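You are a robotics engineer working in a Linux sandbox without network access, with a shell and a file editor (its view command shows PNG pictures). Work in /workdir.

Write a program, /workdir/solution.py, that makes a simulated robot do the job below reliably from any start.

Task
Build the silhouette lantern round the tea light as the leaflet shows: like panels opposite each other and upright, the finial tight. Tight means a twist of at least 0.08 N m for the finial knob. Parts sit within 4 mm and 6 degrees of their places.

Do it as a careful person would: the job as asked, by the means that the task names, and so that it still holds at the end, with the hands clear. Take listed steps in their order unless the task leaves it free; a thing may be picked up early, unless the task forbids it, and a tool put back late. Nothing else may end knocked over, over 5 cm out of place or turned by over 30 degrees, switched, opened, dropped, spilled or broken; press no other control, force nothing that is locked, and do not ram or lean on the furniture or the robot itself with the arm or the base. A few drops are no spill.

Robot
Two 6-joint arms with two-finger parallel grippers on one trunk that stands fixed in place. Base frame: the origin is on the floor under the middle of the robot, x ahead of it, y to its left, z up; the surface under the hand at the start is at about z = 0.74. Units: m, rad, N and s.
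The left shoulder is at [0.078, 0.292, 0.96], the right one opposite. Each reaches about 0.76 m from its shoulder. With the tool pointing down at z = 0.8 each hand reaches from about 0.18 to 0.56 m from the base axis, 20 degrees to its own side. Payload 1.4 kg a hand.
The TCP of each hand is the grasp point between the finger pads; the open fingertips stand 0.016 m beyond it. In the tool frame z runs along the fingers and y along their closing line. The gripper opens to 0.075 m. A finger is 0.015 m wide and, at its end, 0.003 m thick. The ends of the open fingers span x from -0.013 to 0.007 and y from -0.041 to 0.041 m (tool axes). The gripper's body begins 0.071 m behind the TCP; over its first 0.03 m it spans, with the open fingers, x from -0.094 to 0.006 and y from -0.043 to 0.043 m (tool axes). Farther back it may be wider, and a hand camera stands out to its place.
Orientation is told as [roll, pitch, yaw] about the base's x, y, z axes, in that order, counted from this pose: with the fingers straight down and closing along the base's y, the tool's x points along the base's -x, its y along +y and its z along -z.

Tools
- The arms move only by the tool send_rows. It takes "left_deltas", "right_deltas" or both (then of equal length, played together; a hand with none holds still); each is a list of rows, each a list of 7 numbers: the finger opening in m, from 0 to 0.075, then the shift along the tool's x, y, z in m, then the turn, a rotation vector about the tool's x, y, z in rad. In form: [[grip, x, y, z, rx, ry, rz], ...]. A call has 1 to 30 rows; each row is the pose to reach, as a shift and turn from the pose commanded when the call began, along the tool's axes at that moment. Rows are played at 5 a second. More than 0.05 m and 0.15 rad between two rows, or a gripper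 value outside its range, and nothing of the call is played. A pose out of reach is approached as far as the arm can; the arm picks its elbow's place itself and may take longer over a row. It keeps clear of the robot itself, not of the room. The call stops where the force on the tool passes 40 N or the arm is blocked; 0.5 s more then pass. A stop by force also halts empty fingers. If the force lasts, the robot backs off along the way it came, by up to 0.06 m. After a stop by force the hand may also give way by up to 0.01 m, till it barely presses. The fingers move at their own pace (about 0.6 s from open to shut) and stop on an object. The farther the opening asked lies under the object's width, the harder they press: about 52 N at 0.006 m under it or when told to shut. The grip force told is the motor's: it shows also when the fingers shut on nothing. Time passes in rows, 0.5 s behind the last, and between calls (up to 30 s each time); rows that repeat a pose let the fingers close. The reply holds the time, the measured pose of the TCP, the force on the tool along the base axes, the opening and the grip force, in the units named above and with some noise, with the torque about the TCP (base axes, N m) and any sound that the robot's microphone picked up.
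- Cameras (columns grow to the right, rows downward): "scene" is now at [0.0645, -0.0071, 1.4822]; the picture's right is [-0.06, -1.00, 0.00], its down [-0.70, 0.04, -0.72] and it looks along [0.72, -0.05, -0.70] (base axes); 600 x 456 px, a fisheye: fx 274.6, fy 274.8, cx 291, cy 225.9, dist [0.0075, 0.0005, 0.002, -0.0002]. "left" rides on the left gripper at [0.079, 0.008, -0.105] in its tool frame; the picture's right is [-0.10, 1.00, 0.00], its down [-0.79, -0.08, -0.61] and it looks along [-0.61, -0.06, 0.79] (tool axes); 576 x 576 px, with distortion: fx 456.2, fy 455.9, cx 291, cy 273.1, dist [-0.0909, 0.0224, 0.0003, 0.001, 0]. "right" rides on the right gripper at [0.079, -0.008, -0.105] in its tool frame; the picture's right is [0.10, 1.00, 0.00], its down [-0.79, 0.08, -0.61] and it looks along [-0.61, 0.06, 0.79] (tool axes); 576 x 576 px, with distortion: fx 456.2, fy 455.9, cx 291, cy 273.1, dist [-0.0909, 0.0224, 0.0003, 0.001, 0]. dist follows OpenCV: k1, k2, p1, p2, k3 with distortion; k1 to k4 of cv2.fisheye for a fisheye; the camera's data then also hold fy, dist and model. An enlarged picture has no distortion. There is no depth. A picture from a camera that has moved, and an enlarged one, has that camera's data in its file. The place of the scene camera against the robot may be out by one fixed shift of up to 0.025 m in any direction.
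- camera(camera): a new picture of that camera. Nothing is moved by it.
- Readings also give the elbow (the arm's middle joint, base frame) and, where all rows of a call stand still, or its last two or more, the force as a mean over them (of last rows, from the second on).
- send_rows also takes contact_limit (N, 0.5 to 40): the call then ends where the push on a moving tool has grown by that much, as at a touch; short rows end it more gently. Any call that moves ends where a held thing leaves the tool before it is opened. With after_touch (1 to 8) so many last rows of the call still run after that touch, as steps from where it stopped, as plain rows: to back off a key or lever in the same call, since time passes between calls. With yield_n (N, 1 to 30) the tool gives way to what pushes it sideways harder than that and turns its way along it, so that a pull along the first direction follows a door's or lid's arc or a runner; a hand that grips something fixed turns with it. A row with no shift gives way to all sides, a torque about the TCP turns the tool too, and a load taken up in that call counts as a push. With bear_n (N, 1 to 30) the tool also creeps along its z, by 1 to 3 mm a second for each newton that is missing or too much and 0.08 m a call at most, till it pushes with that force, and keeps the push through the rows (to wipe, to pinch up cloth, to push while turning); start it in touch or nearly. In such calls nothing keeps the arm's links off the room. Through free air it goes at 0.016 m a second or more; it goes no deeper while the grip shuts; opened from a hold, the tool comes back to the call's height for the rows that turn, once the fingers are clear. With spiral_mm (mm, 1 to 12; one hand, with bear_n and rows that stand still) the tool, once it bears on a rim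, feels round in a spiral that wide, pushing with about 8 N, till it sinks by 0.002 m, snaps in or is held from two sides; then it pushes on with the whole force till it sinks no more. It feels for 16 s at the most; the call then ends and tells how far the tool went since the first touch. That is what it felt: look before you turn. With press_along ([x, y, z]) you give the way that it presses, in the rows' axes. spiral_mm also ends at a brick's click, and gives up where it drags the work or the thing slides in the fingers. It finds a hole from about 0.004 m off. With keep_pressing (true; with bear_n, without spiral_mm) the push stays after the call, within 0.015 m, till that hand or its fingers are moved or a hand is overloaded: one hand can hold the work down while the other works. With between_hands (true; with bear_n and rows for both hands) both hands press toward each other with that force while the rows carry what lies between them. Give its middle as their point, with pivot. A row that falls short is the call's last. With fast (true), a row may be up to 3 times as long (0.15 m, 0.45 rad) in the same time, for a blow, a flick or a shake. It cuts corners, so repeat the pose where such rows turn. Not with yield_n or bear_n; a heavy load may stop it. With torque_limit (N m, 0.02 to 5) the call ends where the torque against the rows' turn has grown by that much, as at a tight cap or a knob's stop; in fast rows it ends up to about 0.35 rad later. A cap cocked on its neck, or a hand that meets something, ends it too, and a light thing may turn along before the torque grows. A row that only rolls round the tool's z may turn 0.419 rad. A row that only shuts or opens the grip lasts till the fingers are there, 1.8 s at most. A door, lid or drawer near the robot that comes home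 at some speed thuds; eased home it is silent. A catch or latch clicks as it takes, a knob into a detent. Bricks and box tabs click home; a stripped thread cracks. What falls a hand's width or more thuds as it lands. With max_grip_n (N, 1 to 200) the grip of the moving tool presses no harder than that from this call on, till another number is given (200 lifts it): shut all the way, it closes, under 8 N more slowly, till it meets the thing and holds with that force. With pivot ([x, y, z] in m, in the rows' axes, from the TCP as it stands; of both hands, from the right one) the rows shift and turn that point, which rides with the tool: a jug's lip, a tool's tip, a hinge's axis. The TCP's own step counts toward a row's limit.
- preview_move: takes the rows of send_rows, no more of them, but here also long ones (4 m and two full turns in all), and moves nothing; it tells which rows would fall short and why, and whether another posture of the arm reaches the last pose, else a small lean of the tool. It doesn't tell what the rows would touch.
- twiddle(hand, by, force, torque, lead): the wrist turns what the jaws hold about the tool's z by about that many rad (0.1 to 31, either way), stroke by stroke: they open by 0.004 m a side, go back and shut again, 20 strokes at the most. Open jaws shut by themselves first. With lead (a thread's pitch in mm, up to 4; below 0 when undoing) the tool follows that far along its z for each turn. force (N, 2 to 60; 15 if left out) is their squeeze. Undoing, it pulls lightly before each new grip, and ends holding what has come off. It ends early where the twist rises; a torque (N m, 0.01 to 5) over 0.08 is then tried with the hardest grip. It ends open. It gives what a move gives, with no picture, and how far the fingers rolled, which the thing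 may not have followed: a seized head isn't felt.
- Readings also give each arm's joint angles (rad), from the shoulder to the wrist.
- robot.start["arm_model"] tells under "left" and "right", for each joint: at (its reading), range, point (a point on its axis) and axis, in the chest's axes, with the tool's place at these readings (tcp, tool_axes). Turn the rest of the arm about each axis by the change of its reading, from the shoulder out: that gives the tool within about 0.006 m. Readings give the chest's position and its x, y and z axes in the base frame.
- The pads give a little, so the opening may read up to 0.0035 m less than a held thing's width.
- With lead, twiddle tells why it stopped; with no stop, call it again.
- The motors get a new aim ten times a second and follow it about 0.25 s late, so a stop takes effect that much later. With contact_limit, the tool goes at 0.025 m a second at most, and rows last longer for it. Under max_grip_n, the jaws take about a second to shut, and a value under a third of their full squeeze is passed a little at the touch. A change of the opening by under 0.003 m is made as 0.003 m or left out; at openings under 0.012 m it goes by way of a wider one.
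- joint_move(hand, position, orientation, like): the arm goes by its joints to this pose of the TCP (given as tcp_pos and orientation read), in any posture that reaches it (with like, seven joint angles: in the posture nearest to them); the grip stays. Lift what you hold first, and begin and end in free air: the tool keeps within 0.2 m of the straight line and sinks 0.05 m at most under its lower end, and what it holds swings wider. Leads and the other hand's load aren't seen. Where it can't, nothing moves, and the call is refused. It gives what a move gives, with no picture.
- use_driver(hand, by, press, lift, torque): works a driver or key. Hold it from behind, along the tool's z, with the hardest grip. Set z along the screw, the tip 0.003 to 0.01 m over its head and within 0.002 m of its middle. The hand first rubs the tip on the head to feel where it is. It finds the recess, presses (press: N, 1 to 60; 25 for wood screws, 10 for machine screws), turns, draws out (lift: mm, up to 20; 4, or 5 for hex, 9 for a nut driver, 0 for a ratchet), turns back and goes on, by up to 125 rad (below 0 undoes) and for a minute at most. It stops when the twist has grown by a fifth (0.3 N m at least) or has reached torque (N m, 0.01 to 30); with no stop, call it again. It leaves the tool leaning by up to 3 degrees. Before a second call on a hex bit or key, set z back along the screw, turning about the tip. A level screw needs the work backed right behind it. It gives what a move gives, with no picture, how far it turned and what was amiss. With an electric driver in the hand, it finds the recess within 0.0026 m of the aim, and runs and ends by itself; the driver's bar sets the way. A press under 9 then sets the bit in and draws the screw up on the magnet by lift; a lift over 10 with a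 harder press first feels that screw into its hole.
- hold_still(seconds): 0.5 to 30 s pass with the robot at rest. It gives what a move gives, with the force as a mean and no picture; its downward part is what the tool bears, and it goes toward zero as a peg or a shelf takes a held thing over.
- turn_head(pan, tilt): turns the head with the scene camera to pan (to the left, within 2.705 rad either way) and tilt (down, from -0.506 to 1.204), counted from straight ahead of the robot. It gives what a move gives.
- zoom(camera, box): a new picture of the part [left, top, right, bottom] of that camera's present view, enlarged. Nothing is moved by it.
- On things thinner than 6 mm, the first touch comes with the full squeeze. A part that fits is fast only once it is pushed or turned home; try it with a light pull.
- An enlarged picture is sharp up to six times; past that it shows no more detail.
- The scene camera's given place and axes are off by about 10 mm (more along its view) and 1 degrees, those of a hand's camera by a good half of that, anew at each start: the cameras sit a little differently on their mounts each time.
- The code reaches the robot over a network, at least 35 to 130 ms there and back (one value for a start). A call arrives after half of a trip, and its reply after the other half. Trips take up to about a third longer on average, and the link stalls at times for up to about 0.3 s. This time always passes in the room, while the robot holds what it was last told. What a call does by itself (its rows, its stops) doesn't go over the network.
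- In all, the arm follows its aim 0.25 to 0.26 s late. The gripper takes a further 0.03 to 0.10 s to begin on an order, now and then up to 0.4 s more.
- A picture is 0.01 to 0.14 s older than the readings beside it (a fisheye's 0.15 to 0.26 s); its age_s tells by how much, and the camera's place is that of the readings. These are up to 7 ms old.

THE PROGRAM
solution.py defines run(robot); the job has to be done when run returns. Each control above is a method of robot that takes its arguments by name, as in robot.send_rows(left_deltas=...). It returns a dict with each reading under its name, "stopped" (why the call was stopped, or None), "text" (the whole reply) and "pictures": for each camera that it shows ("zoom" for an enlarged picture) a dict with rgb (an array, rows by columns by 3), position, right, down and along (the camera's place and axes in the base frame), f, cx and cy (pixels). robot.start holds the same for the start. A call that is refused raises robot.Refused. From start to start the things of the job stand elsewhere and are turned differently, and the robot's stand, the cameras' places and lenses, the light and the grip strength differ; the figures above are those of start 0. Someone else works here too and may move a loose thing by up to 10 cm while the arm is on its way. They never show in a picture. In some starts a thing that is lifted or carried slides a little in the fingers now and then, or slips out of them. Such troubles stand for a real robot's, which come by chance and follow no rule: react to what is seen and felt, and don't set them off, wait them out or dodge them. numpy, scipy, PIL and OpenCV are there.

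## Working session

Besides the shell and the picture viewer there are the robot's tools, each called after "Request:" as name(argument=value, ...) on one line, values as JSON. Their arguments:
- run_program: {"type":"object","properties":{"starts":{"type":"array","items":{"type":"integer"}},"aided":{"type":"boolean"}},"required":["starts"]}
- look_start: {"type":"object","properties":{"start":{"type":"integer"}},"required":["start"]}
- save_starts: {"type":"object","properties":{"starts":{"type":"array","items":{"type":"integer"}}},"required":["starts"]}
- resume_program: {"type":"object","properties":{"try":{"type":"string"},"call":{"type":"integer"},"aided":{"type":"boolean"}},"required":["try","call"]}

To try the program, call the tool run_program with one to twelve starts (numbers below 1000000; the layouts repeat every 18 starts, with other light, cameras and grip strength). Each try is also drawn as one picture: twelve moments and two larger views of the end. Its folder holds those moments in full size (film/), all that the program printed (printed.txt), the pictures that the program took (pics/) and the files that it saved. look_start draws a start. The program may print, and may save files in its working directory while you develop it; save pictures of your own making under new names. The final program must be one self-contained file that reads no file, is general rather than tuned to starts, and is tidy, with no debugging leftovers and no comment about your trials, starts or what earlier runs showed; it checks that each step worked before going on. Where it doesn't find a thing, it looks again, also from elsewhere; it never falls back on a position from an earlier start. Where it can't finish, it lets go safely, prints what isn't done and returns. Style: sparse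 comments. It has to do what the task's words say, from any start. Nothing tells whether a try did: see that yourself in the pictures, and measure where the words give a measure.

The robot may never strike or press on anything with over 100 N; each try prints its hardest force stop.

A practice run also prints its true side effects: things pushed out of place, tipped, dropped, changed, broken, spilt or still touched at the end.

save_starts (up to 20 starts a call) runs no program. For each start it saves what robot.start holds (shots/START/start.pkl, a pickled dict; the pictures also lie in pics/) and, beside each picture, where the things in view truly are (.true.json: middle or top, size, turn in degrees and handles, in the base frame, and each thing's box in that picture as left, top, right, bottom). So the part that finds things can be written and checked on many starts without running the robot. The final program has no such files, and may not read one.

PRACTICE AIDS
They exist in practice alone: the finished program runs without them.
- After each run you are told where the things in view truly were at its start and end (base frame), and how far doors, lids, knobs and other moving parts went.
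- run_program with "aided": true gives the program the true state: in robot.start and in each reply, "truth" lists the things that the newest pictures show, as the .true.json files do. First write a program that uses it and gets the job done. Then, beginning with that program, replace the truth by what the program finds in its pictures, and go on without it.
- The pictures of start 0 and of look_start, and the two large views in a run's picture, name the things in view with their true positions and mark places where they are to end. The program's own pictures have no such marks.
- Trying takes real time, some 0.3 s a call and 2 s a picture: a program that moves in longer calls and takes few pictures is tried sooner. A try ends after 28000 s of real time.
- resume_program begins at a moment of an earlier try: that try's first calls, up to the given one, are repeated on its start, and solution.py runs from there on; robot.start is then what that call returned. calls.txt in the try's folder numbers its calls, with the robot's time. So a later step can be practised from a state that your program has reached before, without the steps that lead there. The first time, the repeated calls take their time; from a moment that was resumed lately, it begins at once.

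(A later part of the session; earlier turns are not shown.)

```bash
cd /workdir && wc -l src/*.py && cat build.sh
```

```text
   98 src/a_geom.py
   74 src/b_shape.py
  238 src/c_vision.py
  111 src/d_models.py
  250 src/e_arm.py
  133 src/f_room.py
  120 src/g_parts.py
  275 src/h_bench.py
  248 src/h_survey.py
  405 src/i_fit.py
   85 src/j_run.py
 2037 total
#!/bin/bash
# ./build.sh            -> final solution.py ; ./build.sh exp.py -> dev build with harness + experiment
cd /workdir
if [ -z "$1" ]; then cat src/*.py > solution.py; else cat src/*.py dev/harness.py "$@" > solution.py; fi
python3 -m py_compile solution.py && wc -l solution.py
```

```bash
cd /workdir && cat src/a_geom.py src/b_shape.py src/c_vision.py
```

```text
from contextlib import suppress
from functools import cached_property, lru_cache

import numpy as np
from PIL import Image, ImageDraw
from scipy import ndimage as ndi
from scipy.optimize import least_squares
from scipy.sparse.csgraph import dijkstra
from scipy.spatial import ConvexHull
from scipy.spatial.transform import Rotation

MM = 0.001
DEG = np.pi / 180
EX, EY, EZ = np.eye(3)
DOWN = np.diag([-1.0, 1.0, -1.0])


class Failed(Exception):
    pass


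# ---------------------------------------------------------------- geometry

def unit(v):
    return v / np.linalg.norm(v, axis=-1, keepdims=True)


def turn(w):
    a = np.sqrt(w[0] ** 2 + w[1] ** 2 + w[2] ** 2)
    if a < 1e-12:
        return np.eye(3)
    k = np.array([[0, -w[2], w[1]], [w[2], 0, -w[0]], [-w[1], w[0], 0]]) / a
    return np.eye(3) + np.sin(a) * k + (1 - np.cos(a)) * k @ k


def turn_of(R):
    return Rotation.from_matrix(R[:3, :3]).as_rotvec()


def pose(p=(0, 0, 0), R=None):
    T = np.eye(4)
    T[:3, 3] = p
    if R is not None:
        T[:3, :3] = R
    return T


def twist(x):
    return pose(x[:3], turn(x[3:6]))


def twist_of(T):
    return np.r_[T[:3, 3], turn_of(T)]


def inv(T):
    return pose(-T[:3, :3].T @ T[:3, 3], T[:3, :3].T)


def apply(T, P):
    return np.asarray(P, float) @ T[:3, :3].T + T[:3, 3]


def gap(A, B):
    """Shift and turn from pose A to pose B, in the outer frame."""
    return np.r_[B[:3, 3] - A[:3, 3], turn_of(B[:3, :3] @ A[:3, :3].T)]


def nudged(T, d):
    d = np.r_[d, np.zeros(6 - len(d))]
    return pose(T[:3, 3] + d[:3], turn(d[3:]) @ T[:3, :3])


def swung(T, point, w):
    """Pose T turned by the rotation vector w about a point of the outer frame."""
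    return pose(point, turn(w)) @ pose(-np.asarray(point)) @ T


def between(A, B, n):
    return [nudged(A, gap(A, B) * k / n) for k in range(1, n + 1)]


def jacobian(fn, x, step=1e-6):
    y = fn(x)
    return y, np.stack([(fn(x + step * e) - y) / step for e in np.eye(len(x))], -1)


def wrap(a, period=2 * np.pi):
    return (a + period / 2) % period - period / 2


def level_axes(T):
    return turn(np.arctan2(T[1, 0], T[0, 0]) * EZ)


def squared(T, like, turns):
    """Pose T, turned about its z by whole parts of a turn to come nearest to another."""
    return max((T @ pose(R=turn(2 * np.pi * k / turns * EZ)) for k in range(turns)), key=lambda P: P[:3, 0] @ like[:3, 0])


# ---------------------------------------------------------------- shapes

DARK = np.ones(3) / np.sqrt(3)
ANY = np.zeros(3)


def edge(a, b, face, out, behind=ANY, tint=ANY, step=3 * MM):
    """Samples of an edge: point, tangent, face normal, way off the face, a normal that has to
    look away from the camera, and the colour change met on leaving the face."""
    a, b = np.asarray(a, float), np.asarray(b, float)
    n = max(1, round(np.linalg.norm(b - a) / step))
    points = a + (b - a) * (0.05 + 0.9 * (np.arange(n)[:, None] + 0.5) / n)
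    return np.c_[points, np.tile(np.r_[unit(b - a), face, out, behind, tint], (n, 1))]


def outline(points, tint=ANY, folds=None, step=3 * MM):
    """The edges of a convex piece: its silhouette and, if a tint is given for them, its sharp folds."""
    hull = ConvexHull(points)
    normals, found = hull.equations[:, :3], []
    for i, corners in enumerate(hull.simplices):
        for k, j in enumerate(hull.neighbors[i]):
            cos = normals[i] @ normals[j]
            if cos < 0.9999:
                a, b = hull.points[np.delete(corners, k)]
                out = unit(normals[j] - cos * normals[i])
                found.append(edge(a, b, normals[i], out, normals[j], tint, step))
                if folds is not None and cos < 0.9 and tuple(normals[i, ::-1]) > tuple(normals[j, ::-1]):
                    found.append(edge(a, b, normals[i], out, -normals[j], folds, step))
    return np.vstack(found)


def square(centre, half, inward, tint, step):
    sign = -1 if inward else 1
    return np.vstack([edge(centre + half * (d - e), centre + half * (d + e), EZ, sign * d, ANY, tint, step)
                      for d, e in ((EX, EY), (EY, EX), (-EX, EY), (-EY, EX))])


def box(xs, ys, zs):
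    return np.array([[x, y, z] for x in xs for y in ys for z in zs]) * MM


def lathe(profile, n=36):
    a = np.arange(n) * 2 * np.pi / n
    return np.vstack([np.c_[r * np.cos(a), r * np.sin(a), np.full(n, z)] for r, z in profile]) * MM


class Shape:
    """Convex pieces, which hide and obstruct, and the edges that are looked for in pictures."""

    def __init__(self, pieces, edges=(), black=False):
        self.pieces, self.black = pieces, black
        self.planes = [np.unique(ConvexHull(p).equations.round(7), axis=0) for p in pieces]
        self.edges = np.vstack(edges) if len(edges) else np.zeros((0, 18))


class Frame:
    """A pose, in the world or on a parent; with a spread it is free to be fitted."""

    def __init__(self, T, spread=None, parent=None, shape=None):
        self.T, self.parent, self.shape = T, parent, shape
        self.spread = None if spread is None else np.asarray(spread, float) * MM
        self.support = 0.0

    def world(self):
        return self.T if self.parent is None else self.parent.world() @ self.T

    def chain(self):
        return [self] + (self.parent.chain() if self.parent else [])


def corners_of(body):
    return apply(body.world(), np.vstack(body.shape.pieces))


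# ---------------------------------------------------------------- model fitting in pictures

class View:
    def __init__(self, picture, eye=None):
        self.rgb, self.f = picture["rgb"], picture["f"]
        self.centre = np.array([picture["cx"], picture["cy"]])
        self.size = np.array(self.rgb.shape[1::-1])
        self.eye = eye or Frame(told_pose(picture))
        self.tone = np.sqrt(self.rgb.astype(np.float32) + 4)
        self.soft = ndi.gaussian_filter(self.tone, (0.9, 0.9, 0))
        self.grain = float(np.median(np.abs(self.soft[:, 2:] - self.soft[:, :-2])))
        self.slopes = {}

    def pixels(self, world):
        P = apply(inv(self.eye.world()), world)
        return P[..., :2] / np.maximum(P[..., 2:], 1e-3) * self.f + self.centre

    def rays(self, uv):
        uv = (np.asarray(uv, float) - self.centre) / self.f
        return unit(np.concatenate([uv, np.ones_like(uv[..., :1])], -1)) @ self.eye.world()[:3, :3].T

    def holds(self, uv, margin=5):
        return ((uv > margin) & (uv < self.size - 1 - margin)).all(-1)

    def colours(self, uv):
        at = [uv[..., 1], uv[..., 0]]
        return np.stack([ndi.map_coordinates(self.soft[..., k], at, order=1, mode="nearest") for k in range(3)], -1)

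    def slope(self, blur):
        if blur not in self.slopes:
            smooth = ndi.gaussian_filter(self.tone, (blur, blur, 0))
            self.slopes[blur] = np.stack(np.gradient(smooth, axis=(1, 0)), -1) * 2.5 * blur
        return self.slopes[blur]


def told_pose(picture):
    u, _, vt = np.linalg.svd(np.array([picture["right"], picture["down"], picture["along"]]).T)
    return pose(picture["position"], u @ vt)


def ray_hits(origin, points, body, swell):
    """For rays from origin (0) through points (1): where each first enters the body, else inf."""
    back = inv(body.world())
    start = apply(back, origin)
    ways = apply(back, points) - start
    first = np.full(len(points), np.inf)
    for planes in body.shape.planes:
        height = planes[:, :3] @ start + planes[:, 3] - swell
        if (height < 0).all():
            continue
        rate = ways @ planes[:, :3].T
        t = -height / np.where(np.abs(rate) < 1e-12, 1e-12, rate)
        enter = np.where(rate < 0, t, 0).max(1)
        leave = np.where(rate >= 0, t, np.inf).min(1)
        first = np.where(enter < leave, np.minimum(first, enter), first)
    return first


def visible_edges(view, body, others):
    T, origin = body.world(), view.eye.world()[:3, 3]
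    E = body.shape.edges
    towards = unit(apply(inv(T), origin) - E[:, :3])
    E = E[((E[:, 6:9] * towards).sum(1) > 0) & ((E[:, 12:15] * towards).sum(1) <= 0)]
    E = E[view.holds(view.pixels(apply(T, E[:, :3])))]
    points = apply(T, E[:, :3])
    keep = ray_hits(origin, points, body, -0.15 * MM) > 0.999
    for other in others:
        if other is not body:
            hit = ray_hits(origin, points, other, 0)
            keep &= np.isinf(hit) if body.shape.black and other.shape.black else hit > 0.997
    return E[keep]


def projected(view, T, E):
    points = apply(T, E[:, :3])
    uv = view.pixels(points)
    along = unit(view.pixels(points + 1e-5 * E[:, 3:6] @ T[:3, :3].T) - uv)
    normal = np.c_[-along[:, 1], along[:, 0]]
    outward = view.pixels(points + 1e-5 * E[:, 9:12] @ T[:3, :3].T) - uv
    return uv, normal * np.where((normal * outward).sum(1) < 0, -1, 1)[:, None]


def contrast(change, tint):
    return np.where(tint.any(-1), (change * tint).sum(-1), np.linalg.norm(change, axis=-1))


def edge_score(view, uv, normal, tint, blur):
    """How well edges with these normals show at uv (any leading axes), from 0 to 1."""
    at = np.clip(np.rint(uv).astype(int), 0, view.size - 1)
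    slope = view.slope(blur)[at[..., 1], at[..., 0]]
    across = contrast((slope * normal[..., None, :]).sum(-1), tint)
    along = np.linalg.norm(slope[..., 0] * normal[..., 1:] - slope[..., 1] * normal[..., :1], axis=-1)
    across = np.maximum(across - along, 0)
    return across / (across + 0.8) * view.holds(uv, 0)


def best_shift(view, uv, normal, tint, reach):
    shift, pick = np.zeros(2), slice(None, None, 1 + len(uv) // 160)
    while reach > 2:
        step = max(1, int(np.ceil(reach / 18)))
        line = np.arange(-np.ceil(reach / step), np.ceil(reach / step) + 1) * step
        grid = np.stack(np.meshgrid(line, line), -1).reshape(-1, 2)
        score = edge_score(view, uv[pick] + shift + grid[:, None], normal[pick], tint[pick], 1 + (step > 1) + (step > 3))
        shift = shift + grid[np.argmax(score.mean(1) * (1 - 0.15 * (grid ** 2).sum(1) / reach ** 2))]
        reach = 1.5 * step
    return shift


def placed_edge_score(view, P, along, out, tint, blur):
    """The same for samples of edges that are given in the camera's axes."""
    xy = P[..., :2] / np.maximum(P[..., 2:], 1e-3)
    normal = unit(along[..., :2] - xy * along[..., 2:])[..., ::-1] * [-1, 1]
    normal *= np.sign((normal * (out[..., :2] - xy * out[..., 2:])).sum(-1, keepdims=True))
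    return edge_score(view, xy * view.f + view.centre, normal, tint, blur)


def pose_scores(view, E, poses, blur):
    """The mean score of a body's visible edges at each of many like poses."""
    E, scores = E[::1 + len(E) // 150], []
    for T in np.array_split(inv(view.eye.world()) @ poses, 1 + len(poses) // 1500):
        P, along, out = (E[:, k:k + 3] @ T[:, :3, :3].transpose(0, 2, 1) for k in (0, 3, 9))
        scores.append(placed_edge_score(view, P + T[:, None, :3, 3], along, out, E[:, 15:], blur).mean(1))
    return np.concatenate(scores)


def outline_scores(view, E, poses, blur):
    """The mean score of those edges that face the camera, at each of many poses that may be quite unlike."""
    T = inv(view.eye.world()) @ poses
    origins = np.linalg.inv(T)[:, :3, 3]
    face, behind = (origins @ N.T - (E[:, :3] * N).sum(1) for N in (E[:, 6:9], E[:, 12:15]))
    i, k = np.nonzero((face > 0) & (behind <= 0))
    P, along, out = (np.einsum("nij,nj->ni", T[i, :3, :3], E[k, c:c + 3]) for c in (0, 3, 9))
    scores = placed_edge_score(view, P + T[i, :3, 3], along, out, E[k, 15:], blur)
    return np.bincount(i, scores, len(T)) / (np.bincount(i, minlength=len(T)) + 8)


def grid(*lines):
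    """Poses for all combinations of shifts along x, y, z and turns about them."""
    x = np.stack(np.meshgrid(*lines, indexing="ij"), -1).reshape(-1, 6)
    poses = np.tile(np.eye(4), (len(x), 1, 1))
    poses[:, :3, 3], poses[:, :3, :3] = x[:, :3], Rotation.from_rotvec(x[:, 3:]).as_matrix()
    return poses


def span(reach, step):
    return np.arange(-round(reach / step), round(reach / step) + 1) * step


def seek(views, body, bodies, poses, soft=0.6):
    """The one of these poses in the world at which the body's edges show best, and its score."""
    total, count = np.zeros(len(poses)), 1e-9
    for view in views:
        E = visible_edges(view, body, bodies)
        if len(E) > 8:
            scale = view.f / np.linalg.norm(body.world()[:3, 3] - view.eye.world()[:3, 3])
            total += len(E) * pose_scores(view, E, poses, int(np.clip(soft * MM * scale + 0.5, 1, 3)))
            count += len(E)
    return poses[total.argmax()], total.max() / count


def find_edges(view, uv, normal, tint, reach):
    s = np.arange(-np.ceil(reach) - 1.5, np.ceil(reach) + 1.6, 0.5)
    along = np.c_[-normal[:, 1], normal[:, 0]][:, None]
    line = uv[:, None] + s[:, None] * normal[:, None]
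    profile = sum(view.colours(line + k * along) for k in (-2.2, 0, 2.2)) / 3
    rise, s = contrast(profile[:, 4:] - profile[:, :-4], tint[:, None]), s[2:-2]
    a, b, c = rise[:, :-2], rise[:, 1:-1], rise[:, 2:]
    merit = np.where((b >= a) & (b >= c), b * np.exp(-0.5 * (s[1:-1] / reach) ** 2), -1)
    rows, i = np.arange(len(uv)), merit.argmax(1)
    a, b, c = a[rows, i], b[rows, i], c[rows, i]
    offset = s[1:-1][i] + 0.25 * (a - c) / np.minimum(a - 2 * b + c, -1e-6)
    floor = 0.06 + 3 * view.grain
    weight = np.clip(b / floor - 1, 0, 1) * (merit[rows, i] > 0)
    return uv + np.clip(offset, s[0], s[-1])[:, None] * normal, weight


def fit(views, bodies, reach, pairs, stages=(1.0, 0.7, 0.45, 0.3, 0.3)):
    """Moves the free frames of the views and bodies till the bodies' edges lie on those of the
    pictures. reach (m) is how far a body may appear from where it is expected. Each body's
    support becomes the share of its visible edges that was found."""
    free = []
    for frame in [f for start in [v.eye for v in views] + bodies for f in start.chain()]:
        if frame.spread is not None and frame not in free:
            free.append(frame)
    priors = [f.T for f in free]
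    matches = []
    for stage, width in enumerate(stages):
        matches = []
        for view, body in pairs:
            E = visible_edges(view, body, bodies)
            if len(E) < 4:
                continue
            T = body.world()
            scale = view.f / np.linalg.norm(apply(T, E[:, :3].mean(0)) - view.eye.world()[:3, 3])
            uv, normal = projected(view, T, E)
            if stage < 2:
                uv = uv + best_shift(view, uv, normal, E[:, 15:], reach * scale / (1 + 3 * stage))
            leash = max(1.5, width * (1.2 * MM + 0.15 * reach * (stage < 2)) * scale + 0.6)
            found, weight = find_edges(view, uv, normal, E[:, 15:], leash)
            matches.append((view, body, E, found, normal, weight, leash, 0.4 + 0.12 * MM * scale))
        for _ in range(4):
            adjust(free, priors, matches)
    for body in bodies:
        body.shares = {}
    for view, body, E, found, normal, weight, _, noise in matches:
        miss = ((view.pixels(apply(body.world(), E[:, :3])) - found) * normal).sum(1)
        body.shares[view] = (((np.abs(miss) < 1.5 * noise) & (weight > 0.3)).sum(), len(E))
    for body in bodies:
        hits, total = np.sum([(0, 4), *body.shares.values()], 0)
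        body.support = hits / total
    return matches


def adjust(free, priors, matches):
    if not free:
        return
    spread = np.concatenate([f.spread for f in free])
    H = np.diag(spread ** -2)
    g = np.concatenate([twist_of(inv(T) @ f.T) for T, f in zip(priors, free)]) / spread ** 2
    for view, body, E, found, normal, weight, leash, noise in matches:
        points, eye = apply(body.world(), E[:, :3]), view.eye.world()
        P = apply(inv(eye), points)
        miss = ((P[:, :2] / P[:, 2:] * view.f + view.centre - found) * normal).sum(1)
        pull = np.c_[normal, -(normal * P[:, :2]).sum(1) / P[:, 2]] * view.f / P[:, 2:] @ eye[:3, :3].T
        J = np.zeros((len(E), len(spread)))
        for sign, start in ((1, body), (-1, view.eye)):
            for frame in start.chain():
                if frame in free:
                    F, k = frame.world(), 6 * free.index(frame)
                    J[:, k:k + 6] += sign * np.c_[pull @ F[:3, :3], np.cross(points - F[:3, 3], pull) @ F[:3, :3]]
        w = weight / (1 + (miss / (0.3 * leash)) ** 2) / noise ** 2
        H += J.T @ (J * w[:, None])
        g += J.T @ (w * miss)
    step = -np.linalg.solve(H, g)
    for k, frame in enumerate(free):
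        frame.T = frame.T @ twist(step[6 * k:6 * k + 6])
```

```bash
cd /workdir && cat src/d_models.py src/e_arm.py
```

```text
# ---------------------------------------------------------------- the kit and the gripper (mm)

PAPER = unit(np.array([0.2, 0.3, 0.9]))
SOCKET = 36 * MM
BASE_HEIGHT = 26 * MM
TABLE_TOP, BOARD_TOP, BOARD_HALF = 0.74, 0.749, np.array([0.15, 0.33])
CORNERS = [np.array([a, b, 0]) * SOCKET for a, b in ((1, -1), (1, 1), (-1, -1), (-1, 1))]


def base_shape():
    a = np.arange(40) * np.pi / 20
    ring = [edge(r * MM * (d - 0.05 * e) + 6.2 * MM * EZ, r * MM * (d + 0.05 * e) + 6.2 * MM * EZ, EZ, s * d, s * d)
            for d, e in zip(np.c_[np.cos(a), np.sin(a), 0 * a], np.c_[-np.sin(a), np.cos(a), 0 * a])
            for r, s in ((22.6, 1), (20.4, -1))]
    holes = [square(c, 6.25 * MM, True, -DARK, 2.2 * MM) for c in CORNERS]
    sides = outline(box((-54, 54), (-54, 54), (-18, -1)), ANY, ANY)
    edges = [square(ANY, 54 * MM, False, ANY, 4 * MM), sides[np.abs(sides[:, 5]) > 0.5], *holes, *ring]
    return Shape([box((-54, 54), (-54, 54), (-26, 0))], edges)


def post_shape():
    """Origin at the middle of its foot."""
    tenon, shaft = box((-5.7, 5.7), (-5.7, 5.7), (0, 20)), box((-5.85, 5.85), (-5.85, 5.85), (20, 108))
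    E, F = outline(tenon, DARK, step=0.8 * MM), outline(shaft, DARK, step=2.5 * MM)
    edges = [E[E[:, 2] < 0.1 * MM], E[np.abs(E[:, 5]) > 0.5][::3], F[np.abs(F[:, 5]) > 0.5]]
    crown = np.array([[5.9, -5.9], [5.9, -1.7], [3.2, -1.7], [3.2, 1.7], [5.9, 1.7], [5.9, 5.9]])
    for k in range(4):
        line = np.c_[crown, np.full(6, 108)] * MM @ turn(k * 90 * DEG * EZ)
        edges += [edge(a, b, EZ, unit(np.cross(b - a, EZ)), step=1.4 * MM) for a, b in zip(line, line[1:])]
    return Shape([tenon, shaft], edges, black=True)


def panel_shape():
    """Origin at the middle of its lower edge, x along that edge."""
    plate = box((-32.5, 32.5), (-1.2, 1.2), (0, 86))
    edges = [outline(plate, folds=ANY)]
    for side in (1, -1):
        window = box((-26.5, 26.5), (1.2 * side,), (6, 80))[[0, 1, 3, 2, 0]]
        for a, b in zip(window, window[1:]):
            inward = unit(window[:4].mean(0) - (a + b) / 2)
            edges.append(edge(a, b, side * EY, inward, inward, PAPER))
    return Shape([plate], edges)


def turned_shape(profiles):
    edges = []
    for profile in profiles:
        wide = max(profile)[0] > 5
        E = outline(lathe(profile, 36 if wide else 16), ANY, ANY, 2.5 * MM)
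        crowded = wide & (np.hypot(E[:, 0], E[:, 1]) < 4 * MM) & (np.arctan2(E[:, 1], E[:, 0]) % (40 * DEG) > 10 * DEG)
        edges.append(E[~crowded])
    return Shape([lathe(p, 12) for p in profiles], edges)


def roof_shape():
    skirt = box((-46, 46), (-46, 46), (0, 7))
    hat = np.vstack([box((-48, 48), (-48, 48), (7, 9)), box((-14, 14), (-14, 14), (30,))])
    knob = turned_shape([[(13.9, 30), (13.9, 49)], [(2.9, 49), (2.9, 54), (2, 55)]])
    edges = np.vstack([outline(skirt, step=4 * MM), outline(hat, ANY, ANY, 4 * MM), knob.edges])
    hidden = np.isclose(edges[:, 2, None], np.array([30, 49]) * MM).any(1) & (edges[:, 8] < -0.5)
    return Shape([skirt, hat] + knob.pieces, [edges[~hidden]])


def finger_shape(opening):
    edges = []
    for side in (1, -1):
        tip, kink, shoulder, nail, heel, back = (
            np.array([[4.5, 2.2, 14.9], [6.6, 6.3, -14.6], [7, 19.5, -46], [4.5, -0.6, 14.9], [-8.2, -0.6, 14.7],
                      [-34.6, 0.3, -18.9]]) * MM + opening / 2 * EY) * [1, side, 1]
        out = side * EY
        edges += [edge(tip, kink, EX, out, ANY, DARK), edge(kink, shoulder, EX, out, ANY, DARK),
                  edge(nail, tip, EX, EZ, ANY, DARK, 1.4 * MM), edge(nail, heel, -out, EZ, ANY, DARK),
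                  edge(heel, back, -out, -EX, ANY, DARK)]
    return Shape([], edges)


@lru_cache(None)
def gripper_shape(opening):
    y = opening / 2 - 0.6
    pieces = [box((-94, 7), (-47, 47), (-101, -71)), box((-84, -14), (-30, 30), (-205, -101)),
              box((-14, 80), (-12, 12), (-135, -123)), box((79, 111), (-22, 22), (-145, -112))]
    for side in (1, -1):
        levels = [box(xs, (side * y, side * (y + t)), zs) for xs, t, zs in (
            ((-10, 6), 4, (16,)), ((-34, 7), 8, (-14.6,)), ((-62, 8), 20, (-42,)), ((-94, 8), 28, (-54, -72)))]
        pieces += [np.vstack(pair) for pair in zip(levels, levels[1:])]
    return Shape(pieces, black=True)


BASE, POST, PANEL, ROOF = base_shape(), post_shape(), panel_shape(), roof_shape()
LIGHT = turned_shape([[(18, 0), (19, 1), (19, 18)], [(1.9, 18), (3.6, 23.5), (0.6, 35)]])
FINIAL = turned_shape([[(11, 0), (11, 8)], [(11, 8.2), (13, 12.3), (13, 21.3), (8.1, 28.3), (2.7, 31)]])
RACK = Shape([box((-15, 15), (-88, 88), (0, 24))])
HOLDER = Shape([box((-25, 25), (-8, 8), (0, 14))])
BOARD = Shape([box((-400, 400), (-700, 700), (-50, 0))])
LEAFLET = Shape([box((0, 100), (-220, 220), (0, 275))])
TRUNK = Shape([box((-200, 135), (-380, 380), (0, 855)), box((-200, 45), (-150, 150), (855, 1600))])
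HOLES = Shape([box((-6.5, 6.5), (-6.5, 6.5), (-1, -0.1)) + c for c in CORNERS], black=True)

# Colours that tell where to look for a thing: the colour, points of the thing, and the share of them that is enough.
LOOKS = {
    BASE: [("grey", box((-50, -25, 25, 50), (-50, -25, 25, 50), (0,)), 1)],
    POST: [("black", box((-2.5, 2.5), (-2.5, 2.5), range(45, 108, 10)), 1),
           ("lit", box((0,), (-16, 16), (50, 70, 90)), 0.7), ("lit", box((-3, 3), (-3, 3), (122, 128)), 0.7)],
    PANEL: [("warm", np.r_[box((-29.5, 29.5), (0,), range(23, 84, 12)), box(range(-20, 21, 10), (0,), (83,))], 1),
            ("white", box(range(-22, 23, 11), (0,), range(28, 78, 12)), 0.3)],
    ROOF: [("copper", box((-44, -22, 22, 44), (-44, -22, 22, 44), (9,)), 1)],
    LIGHT: [("white", lathe([(15, 4), (15, 16)], 10), 1)],
    FINIAL: [("brass", lathe([(8, 4), (10, 12), (10, 20)], 8), 0.85)],
}


# ---------------------------------------------------------------- arms

JOINTS = [0, 1, 3, 4, 5, 6]
OPEN = 0.075
LEVER = np.array([1, 1, 1, 0.15, 0.15, 0.15])
STIFFNESS = np.array([80, 80, 80, 10, 10, 10])


def upright(yaw, lean):
    """Tool axes with the closing line level, the camera behind and the fingers leaning ahead."""
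    return turn(yaw * EZ) @ turn(-lean * EY) @ DOWN


def framing(lens, eye, points, margin):
    """The square part of a camera's picture that holds these points."""
    P = apply(inv(eye), points)
    xy = P[:, :2] / np.maximum(P[:, 2:], 0.01)
    r = np.maximum(np.linalg.norm(xy, axis=1, keepdims=True), 1e-9)
    if lens["model"] == "fisheye":
        xy = xy * np.arctan(r) / r
    else:
        xy = xy * (1 + lens["dist"][0] * np.minimum(r, 1) ** 2 + lens["dist"][1] * np.minimum(r, 1) ** 4)
    size = np.array(lens["rgb"].shape[1::-1])
    uv = np.clip(xy * lens["f"] + [lens["cx"], lens["cy"]], 0, size)
    side = np.ptp(uv, axis=0).max() + 2 * margin * lens["f"] / max(P[:, 2].mean(), 0.05)
    side = np.clip(side, 70, size.min())
    corner = np.clip((uv.min(0) + uv.max(0) - side) / 2, 0, size - side)
    return [float(c) for c in (*corner, *(corner + side))]


class Arm:
    def __init__(self, robot, name):
        self.robot, self.name, self.side = robot, name, 1 if name == "left" else -1
        model, chest = robot.start["arm_model"][name], np.array(robot.start["chest position"])
        self.zero = np.array(model["at"])[JOINTS]
        self.points = np.array(model["point"])[JOINTS] + chest
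        self.axes = unit(np.array(model["axis"])[JOINTS])
        self.low, self.high = np.array(model["range"])[JOINTS].T
        u, _, vt = np.linalg.svd(np.array(model["tool_axes"]).T)
        self.rest = pose(np.array(model["tcp"]) + chest, u @ vt)
        self.errors, self.sightings, self.patch = np.zeros(15), [], np.eye(4)
        self.hand, self.load, self.errand = Frame(np.eye(4)), None, []
        self.lash, self.bearing, self.idle_twists = 0.0, 0.0, []
        self.note(robot.start)
        self.lens = robot.start["pictures"][name]
        self.eye = Frame(inv(self.told) @ told_pose(self.lens), parent=self.hand)
        self.command, self.aim, self.grip = self.told, self.q, OPEN
        self.sag = np.array([0, -4, -3, 0, 0, 0]) * MM
        self.drag = np.array([9, 23, 15, 14, 11, 12]) * MM
        self.wide = self.joints(pose([0.17, self.side * 0.58, 1.0], upright(self.side, 0)))
        self.home = self.joints(pose([0.265, self.side * 0.44, 1.0], upright(0, 0)))

    def links(self, q):
        T, axes, points = np.eye(4), [], []
        for axis, point, angle in zip(self.axes, self.points, q - self.zero):
            axes.append(T[:3, :3] @ axis)
            points.append(apply(T, point))
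            R = turn(axis * angle)
            T = T @ pose(point - R @ point, R)
        return T @ self.rest, np.array(axes), np.array(points)

    def forward(self, q):
        return self.links(q)[0]

    def rates(self, q):
        T, axes, points = self.links(q)
        return T, np.r_[np.cross(axes, T[:3, 3] - points).T, axes.T]

    def inverse(self, goal, q):
        for _ in range(25):
            T, J = self.rates(q)
            miss = gap(T, goal)
            if np.abs(miss).max() < 2e-6:
                return q
            q = q + np.clip(np.linalg.solve(J.T @ J + 1e-6 * np.eye(6), J.T @ miss), -0.4, 0.4)
        return None

    def modelled(self, q, errors):
        return pose(errors[6:9]) @ self.forward(q + errors[:6]) @ twist(errors[9:])

    def tool(self, q):
        """Where the tool truly is at these joint readings, as far as the camera has told."""
        return self.modelled(q, self.errors) @ self.patch

    def leeway(self, q):
        return min((q - self.low).min(), (self.high - q).min(), q[2] - 0.25)

    def joints(self, goal, near=None, margin=0.02):
        if near is None:
            bearing = np.arctan2(*(goal[:3, 3] - self.points[0])[1::-1])
            yaw = np.arctan2(-goal[0, 1], goal[1, 1])
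            near = np.array([-self.side * bearing, 0.8, 1.1, 1.2, 1.57, self.side * wrap(yaw - bearing)])
        e = self.errors
        q = self.inverse(pose(-e[6:9]) @ goal @ inv(twist(e[9:]) @ self.patch), near + e[:6])
        return None if q is None or self.leeway(q - e[:6]) < margin else q - e[:6]

    def learn(self, lasting=True):
        """Takes in the hand's pose as a picture has just shown it."""
        if lasting:
            self.sightings = [s for s in self.sightings if np.abs(s[0] - self.q).max() > 0.06][-19:]
            self.sightings.append((self.q, self.hand.T))
            spread = np.array([50] * 6 + [20] * 3 + [2.5] * 3 + [8] * 3) * MM

            def misses(errors):
                rows = [gap(self.modelled(q, errors), T) * LEVER / (0.8 * MM) for q, T in self.sightings]
                return np.concatenate(rows + [errors / spread])

            for _ in range(3 if len(self.sightings) < 8 else 1):
                miss, J = jacobian(misses, self.errors)
                w = (1 + (miss / 3) ** 2) ** -0.25
                self.errors = self.errors - np.linalg.lstsq(J * w[:, None], miss * w, rcond=None)[0]
        self.patch = inv(self.modelled(self.q, self.errors)) @ self.hand.T

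    def note(self, reply):
        R = Rotation.from_euler("xyz", reply[self.name + "_orientation"]).as_matrix()
        self.told = pose(reply[self.name + "_tcp_pos"], R @ DOWN)
        read = np.array(reply[self.name + "_joint angles"])[JOINTS]
        q = self.inverse(self.told, read)
        self.motors = read if q is None else q
        self.bearing = np.clip(self.bearing, self.motors[0] - self.lash, self.motors[0] + self.lash)
        self.q = np.r_[self.bearing, self.motors[1:]]
        self.width = reply[self.name + "_gripper_width"]
        self.hand.T, self.hand.shape = self.tool(self.q), gripper_shape(round(self.width / MM))
        self.reply = reply

    def jump(self, q):
        """Goes there by the joints, which also makes the commanded pose known."""
        T = self.forward(q)
        angles = Rotation.from_matrix(T[:3, :3] @ DOWN).as_euler("xyz")
        self.note(self.robot.joint_move(hand=self.name, position=T[:3, 3].tolist(), orientation=angles.tolist(),
                                        like=np.insert(q, 2, 0).tolist()))
        self.command, self.aim = T, q

    def play(self, aims, rest=1, **options):
        """Sends joint aims as rows; says whether all were played."""
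        rows, last = [], self.aim
        for aim in aims:
            aim = np.clip(aim, self.low + 0.004, self.high - 0.004)
            step = gap(self.forward(last), self.forward(aim))
            n = int(max(np.linalg.norm(step[:3]) / 0.04, np.linalg.norm(step[3:]) / 0.13)) + 1
            rows += list(np.linspace(last, aim, n + 1)[1:])
            last = aim
        rows += [last] * rest
        for k in range(0, len(rows), 30):
            part = rows[k:k + 30]
            deltas = [[self.grip, *twist_of(inv(self.command) @ self.forward(q))] for q in part]
            reply = self.robot.send_rows(**{self.name + "_deltas": deltas}, **options)
            self.note(reply)
            if self.load and self.width < max(self.load.kind.width - 6 * MM, 0.5 * MM):
                name, self.load.parent, self.load.T = self.load.name, None, self.load.world()
                self.command, self.aim, self.load = self.told, self.motors, None
                raise Failed("the %s has slipped out of the fingers" % name)
            if reply["stopped"] or "out of reach" in reply["text"]:
                self.command, self.aim = self.told, self.motors
                return False
            self.command, self.aim = self.forward(part[-1]), part[-1]
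        return True

    def follow(self, path, loads=None):
        """Moves through joint positions, leading each joint by what its friction and its load take."""
        aims, last, way, lead = [], self.q, np.zeros(6), self.drag + self.lash * np.eye(6)[0]
        for k, q in enumerate(path):
            ahead = path[min(k + 3, len(path) - 1)] - last
            if way[0] * ahead[0] < -0.0012:
                self.bearing = last[0]
            way = np.where(np.abs(ahead) > 0.0012, np.sign(ahead), way)
            aims.append(q + self.sag + way * lead + (0 if loads is None else loads[k] / STIFFNESS))
            last = q
        first, done = self.q, self.play(aims)
        if done and loads is None:
            miss = np.clip(last - self.q, -0.008, 0.008) * (np.abs(last - first) > 0.003)
            self.sag, self.drag = self.sag + 0.2 * miss, np.clip(self.drag + 0.12 * miss * way, 0.004, 0.04)
        return done

    def path(self, poses):
        qs = [self.q]
        for T in poses:
            qs.append(self.joints(T, qs[-1], 0.0))
            if qs[-1] is None:
                raise Failed("a pose is out of reach")
        return qs[1:]

    def slide(self, goal, step=8 * MM):
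        n = int(np.abs(gap(self.hand.T, goal) * LEVER).max() / step) + 2
        return self.follow(self.path(between(self.hand.T, goal, n)))

    def press(self, poses, point, force, start=None):
        """Goes through the poses while a point of the hand pushes with a force that grows from start."""
        path = self.path(poses)
        forces = np.linspace(force if start is None else start, force, len(path) + 1)[1:]
        loads = []
        for q, F in zip(path, forces):
            T, J = self.rates(q)
            loads.append(J.T @ np.r_[F, np.cross(T[:3, :3] @ point, F)])
        return self.follow(path, loads)

    def reach(self, goal, tolerance, point=ANY, tries=3):
        for _ in range(tries):
            if np.abs((apply(self.hand.T, point) - apply(goal, point)) * [1, 1, 0.7]).max() > tolerance:
                self.slide(goal)

    def rise(self, height):
        """Straight up, but leaning about the closing line where the arm can't get there otherwise."""
        for lean in (0, 0.08, -0.08, 0.16, -0.16, 0.3, -0.3, 0.5, -0.5):
            goal = nudged(self.hand.T, height * EZ) @ pose(R=turn(lean * EY))
            if self.joints(goal, self.q) is not None:
                break
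        return self.slide(goal)

    def carry(self, pose_of_load):
        return self.slide(pose_of_load @ inv(self.load.T))

    def push(self, pose_of_load, rows, point, force, start=None):
        """Moves the load to a pose while a point of it pushes with a force."""
        poses = between(self.hand.T, pose_of_load @ inv(self.load.T), rows)
        return self.press(poses, apply(self.load.T, point), force, start)

    def relax(self):
        self.play([self.motors + self.sag])

    def set_grip(self, opening, **options):
        self.grip = float(opening)
        self.play([], **options)

    def view(self, points, margin):
        corners = framing(self.lens, self.eye.world(), points, margin)
        return View(self.robot.zoom(camera=self.name, box=corners)["pictures"]["zoom"], self.eye)

    def calibrate(self):
        """Finds the camera's place on the gripper from the fingers' outlines."""
        shots = []
        for opening in (0.04, OPEN):
            self.set_grip(opening)
            self.play([], rest=3)
            picture = self.robot.zoom(camera=self.name, box=[40, 76, 540, 576])["pictures"]["zoom"]
            shots.append((picture, finger_shape(self.width)))
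        best = None
        for depth in (0, -8 * MM, 8 * MM):
            eye = Frame(self.eye.T @ pose(depth * EZ), [4, 4, 8, 7, 7, 7])
            views = [View(picture, eye) for picture, _ in shots]
            fingers = [Frame(np.eye(4), shape=shape) for _, shape in shots]
            fit(views, fingers, 14 * MM, list(zip(views, fingers)))
            support = np.mean([f.support for f in fingers])
            if best is None or support > best[0]:
                best = support, eye.T
        if best[0] > 0.6:
            self.eye.T = best[1]
        return best[0] > 0.6
```

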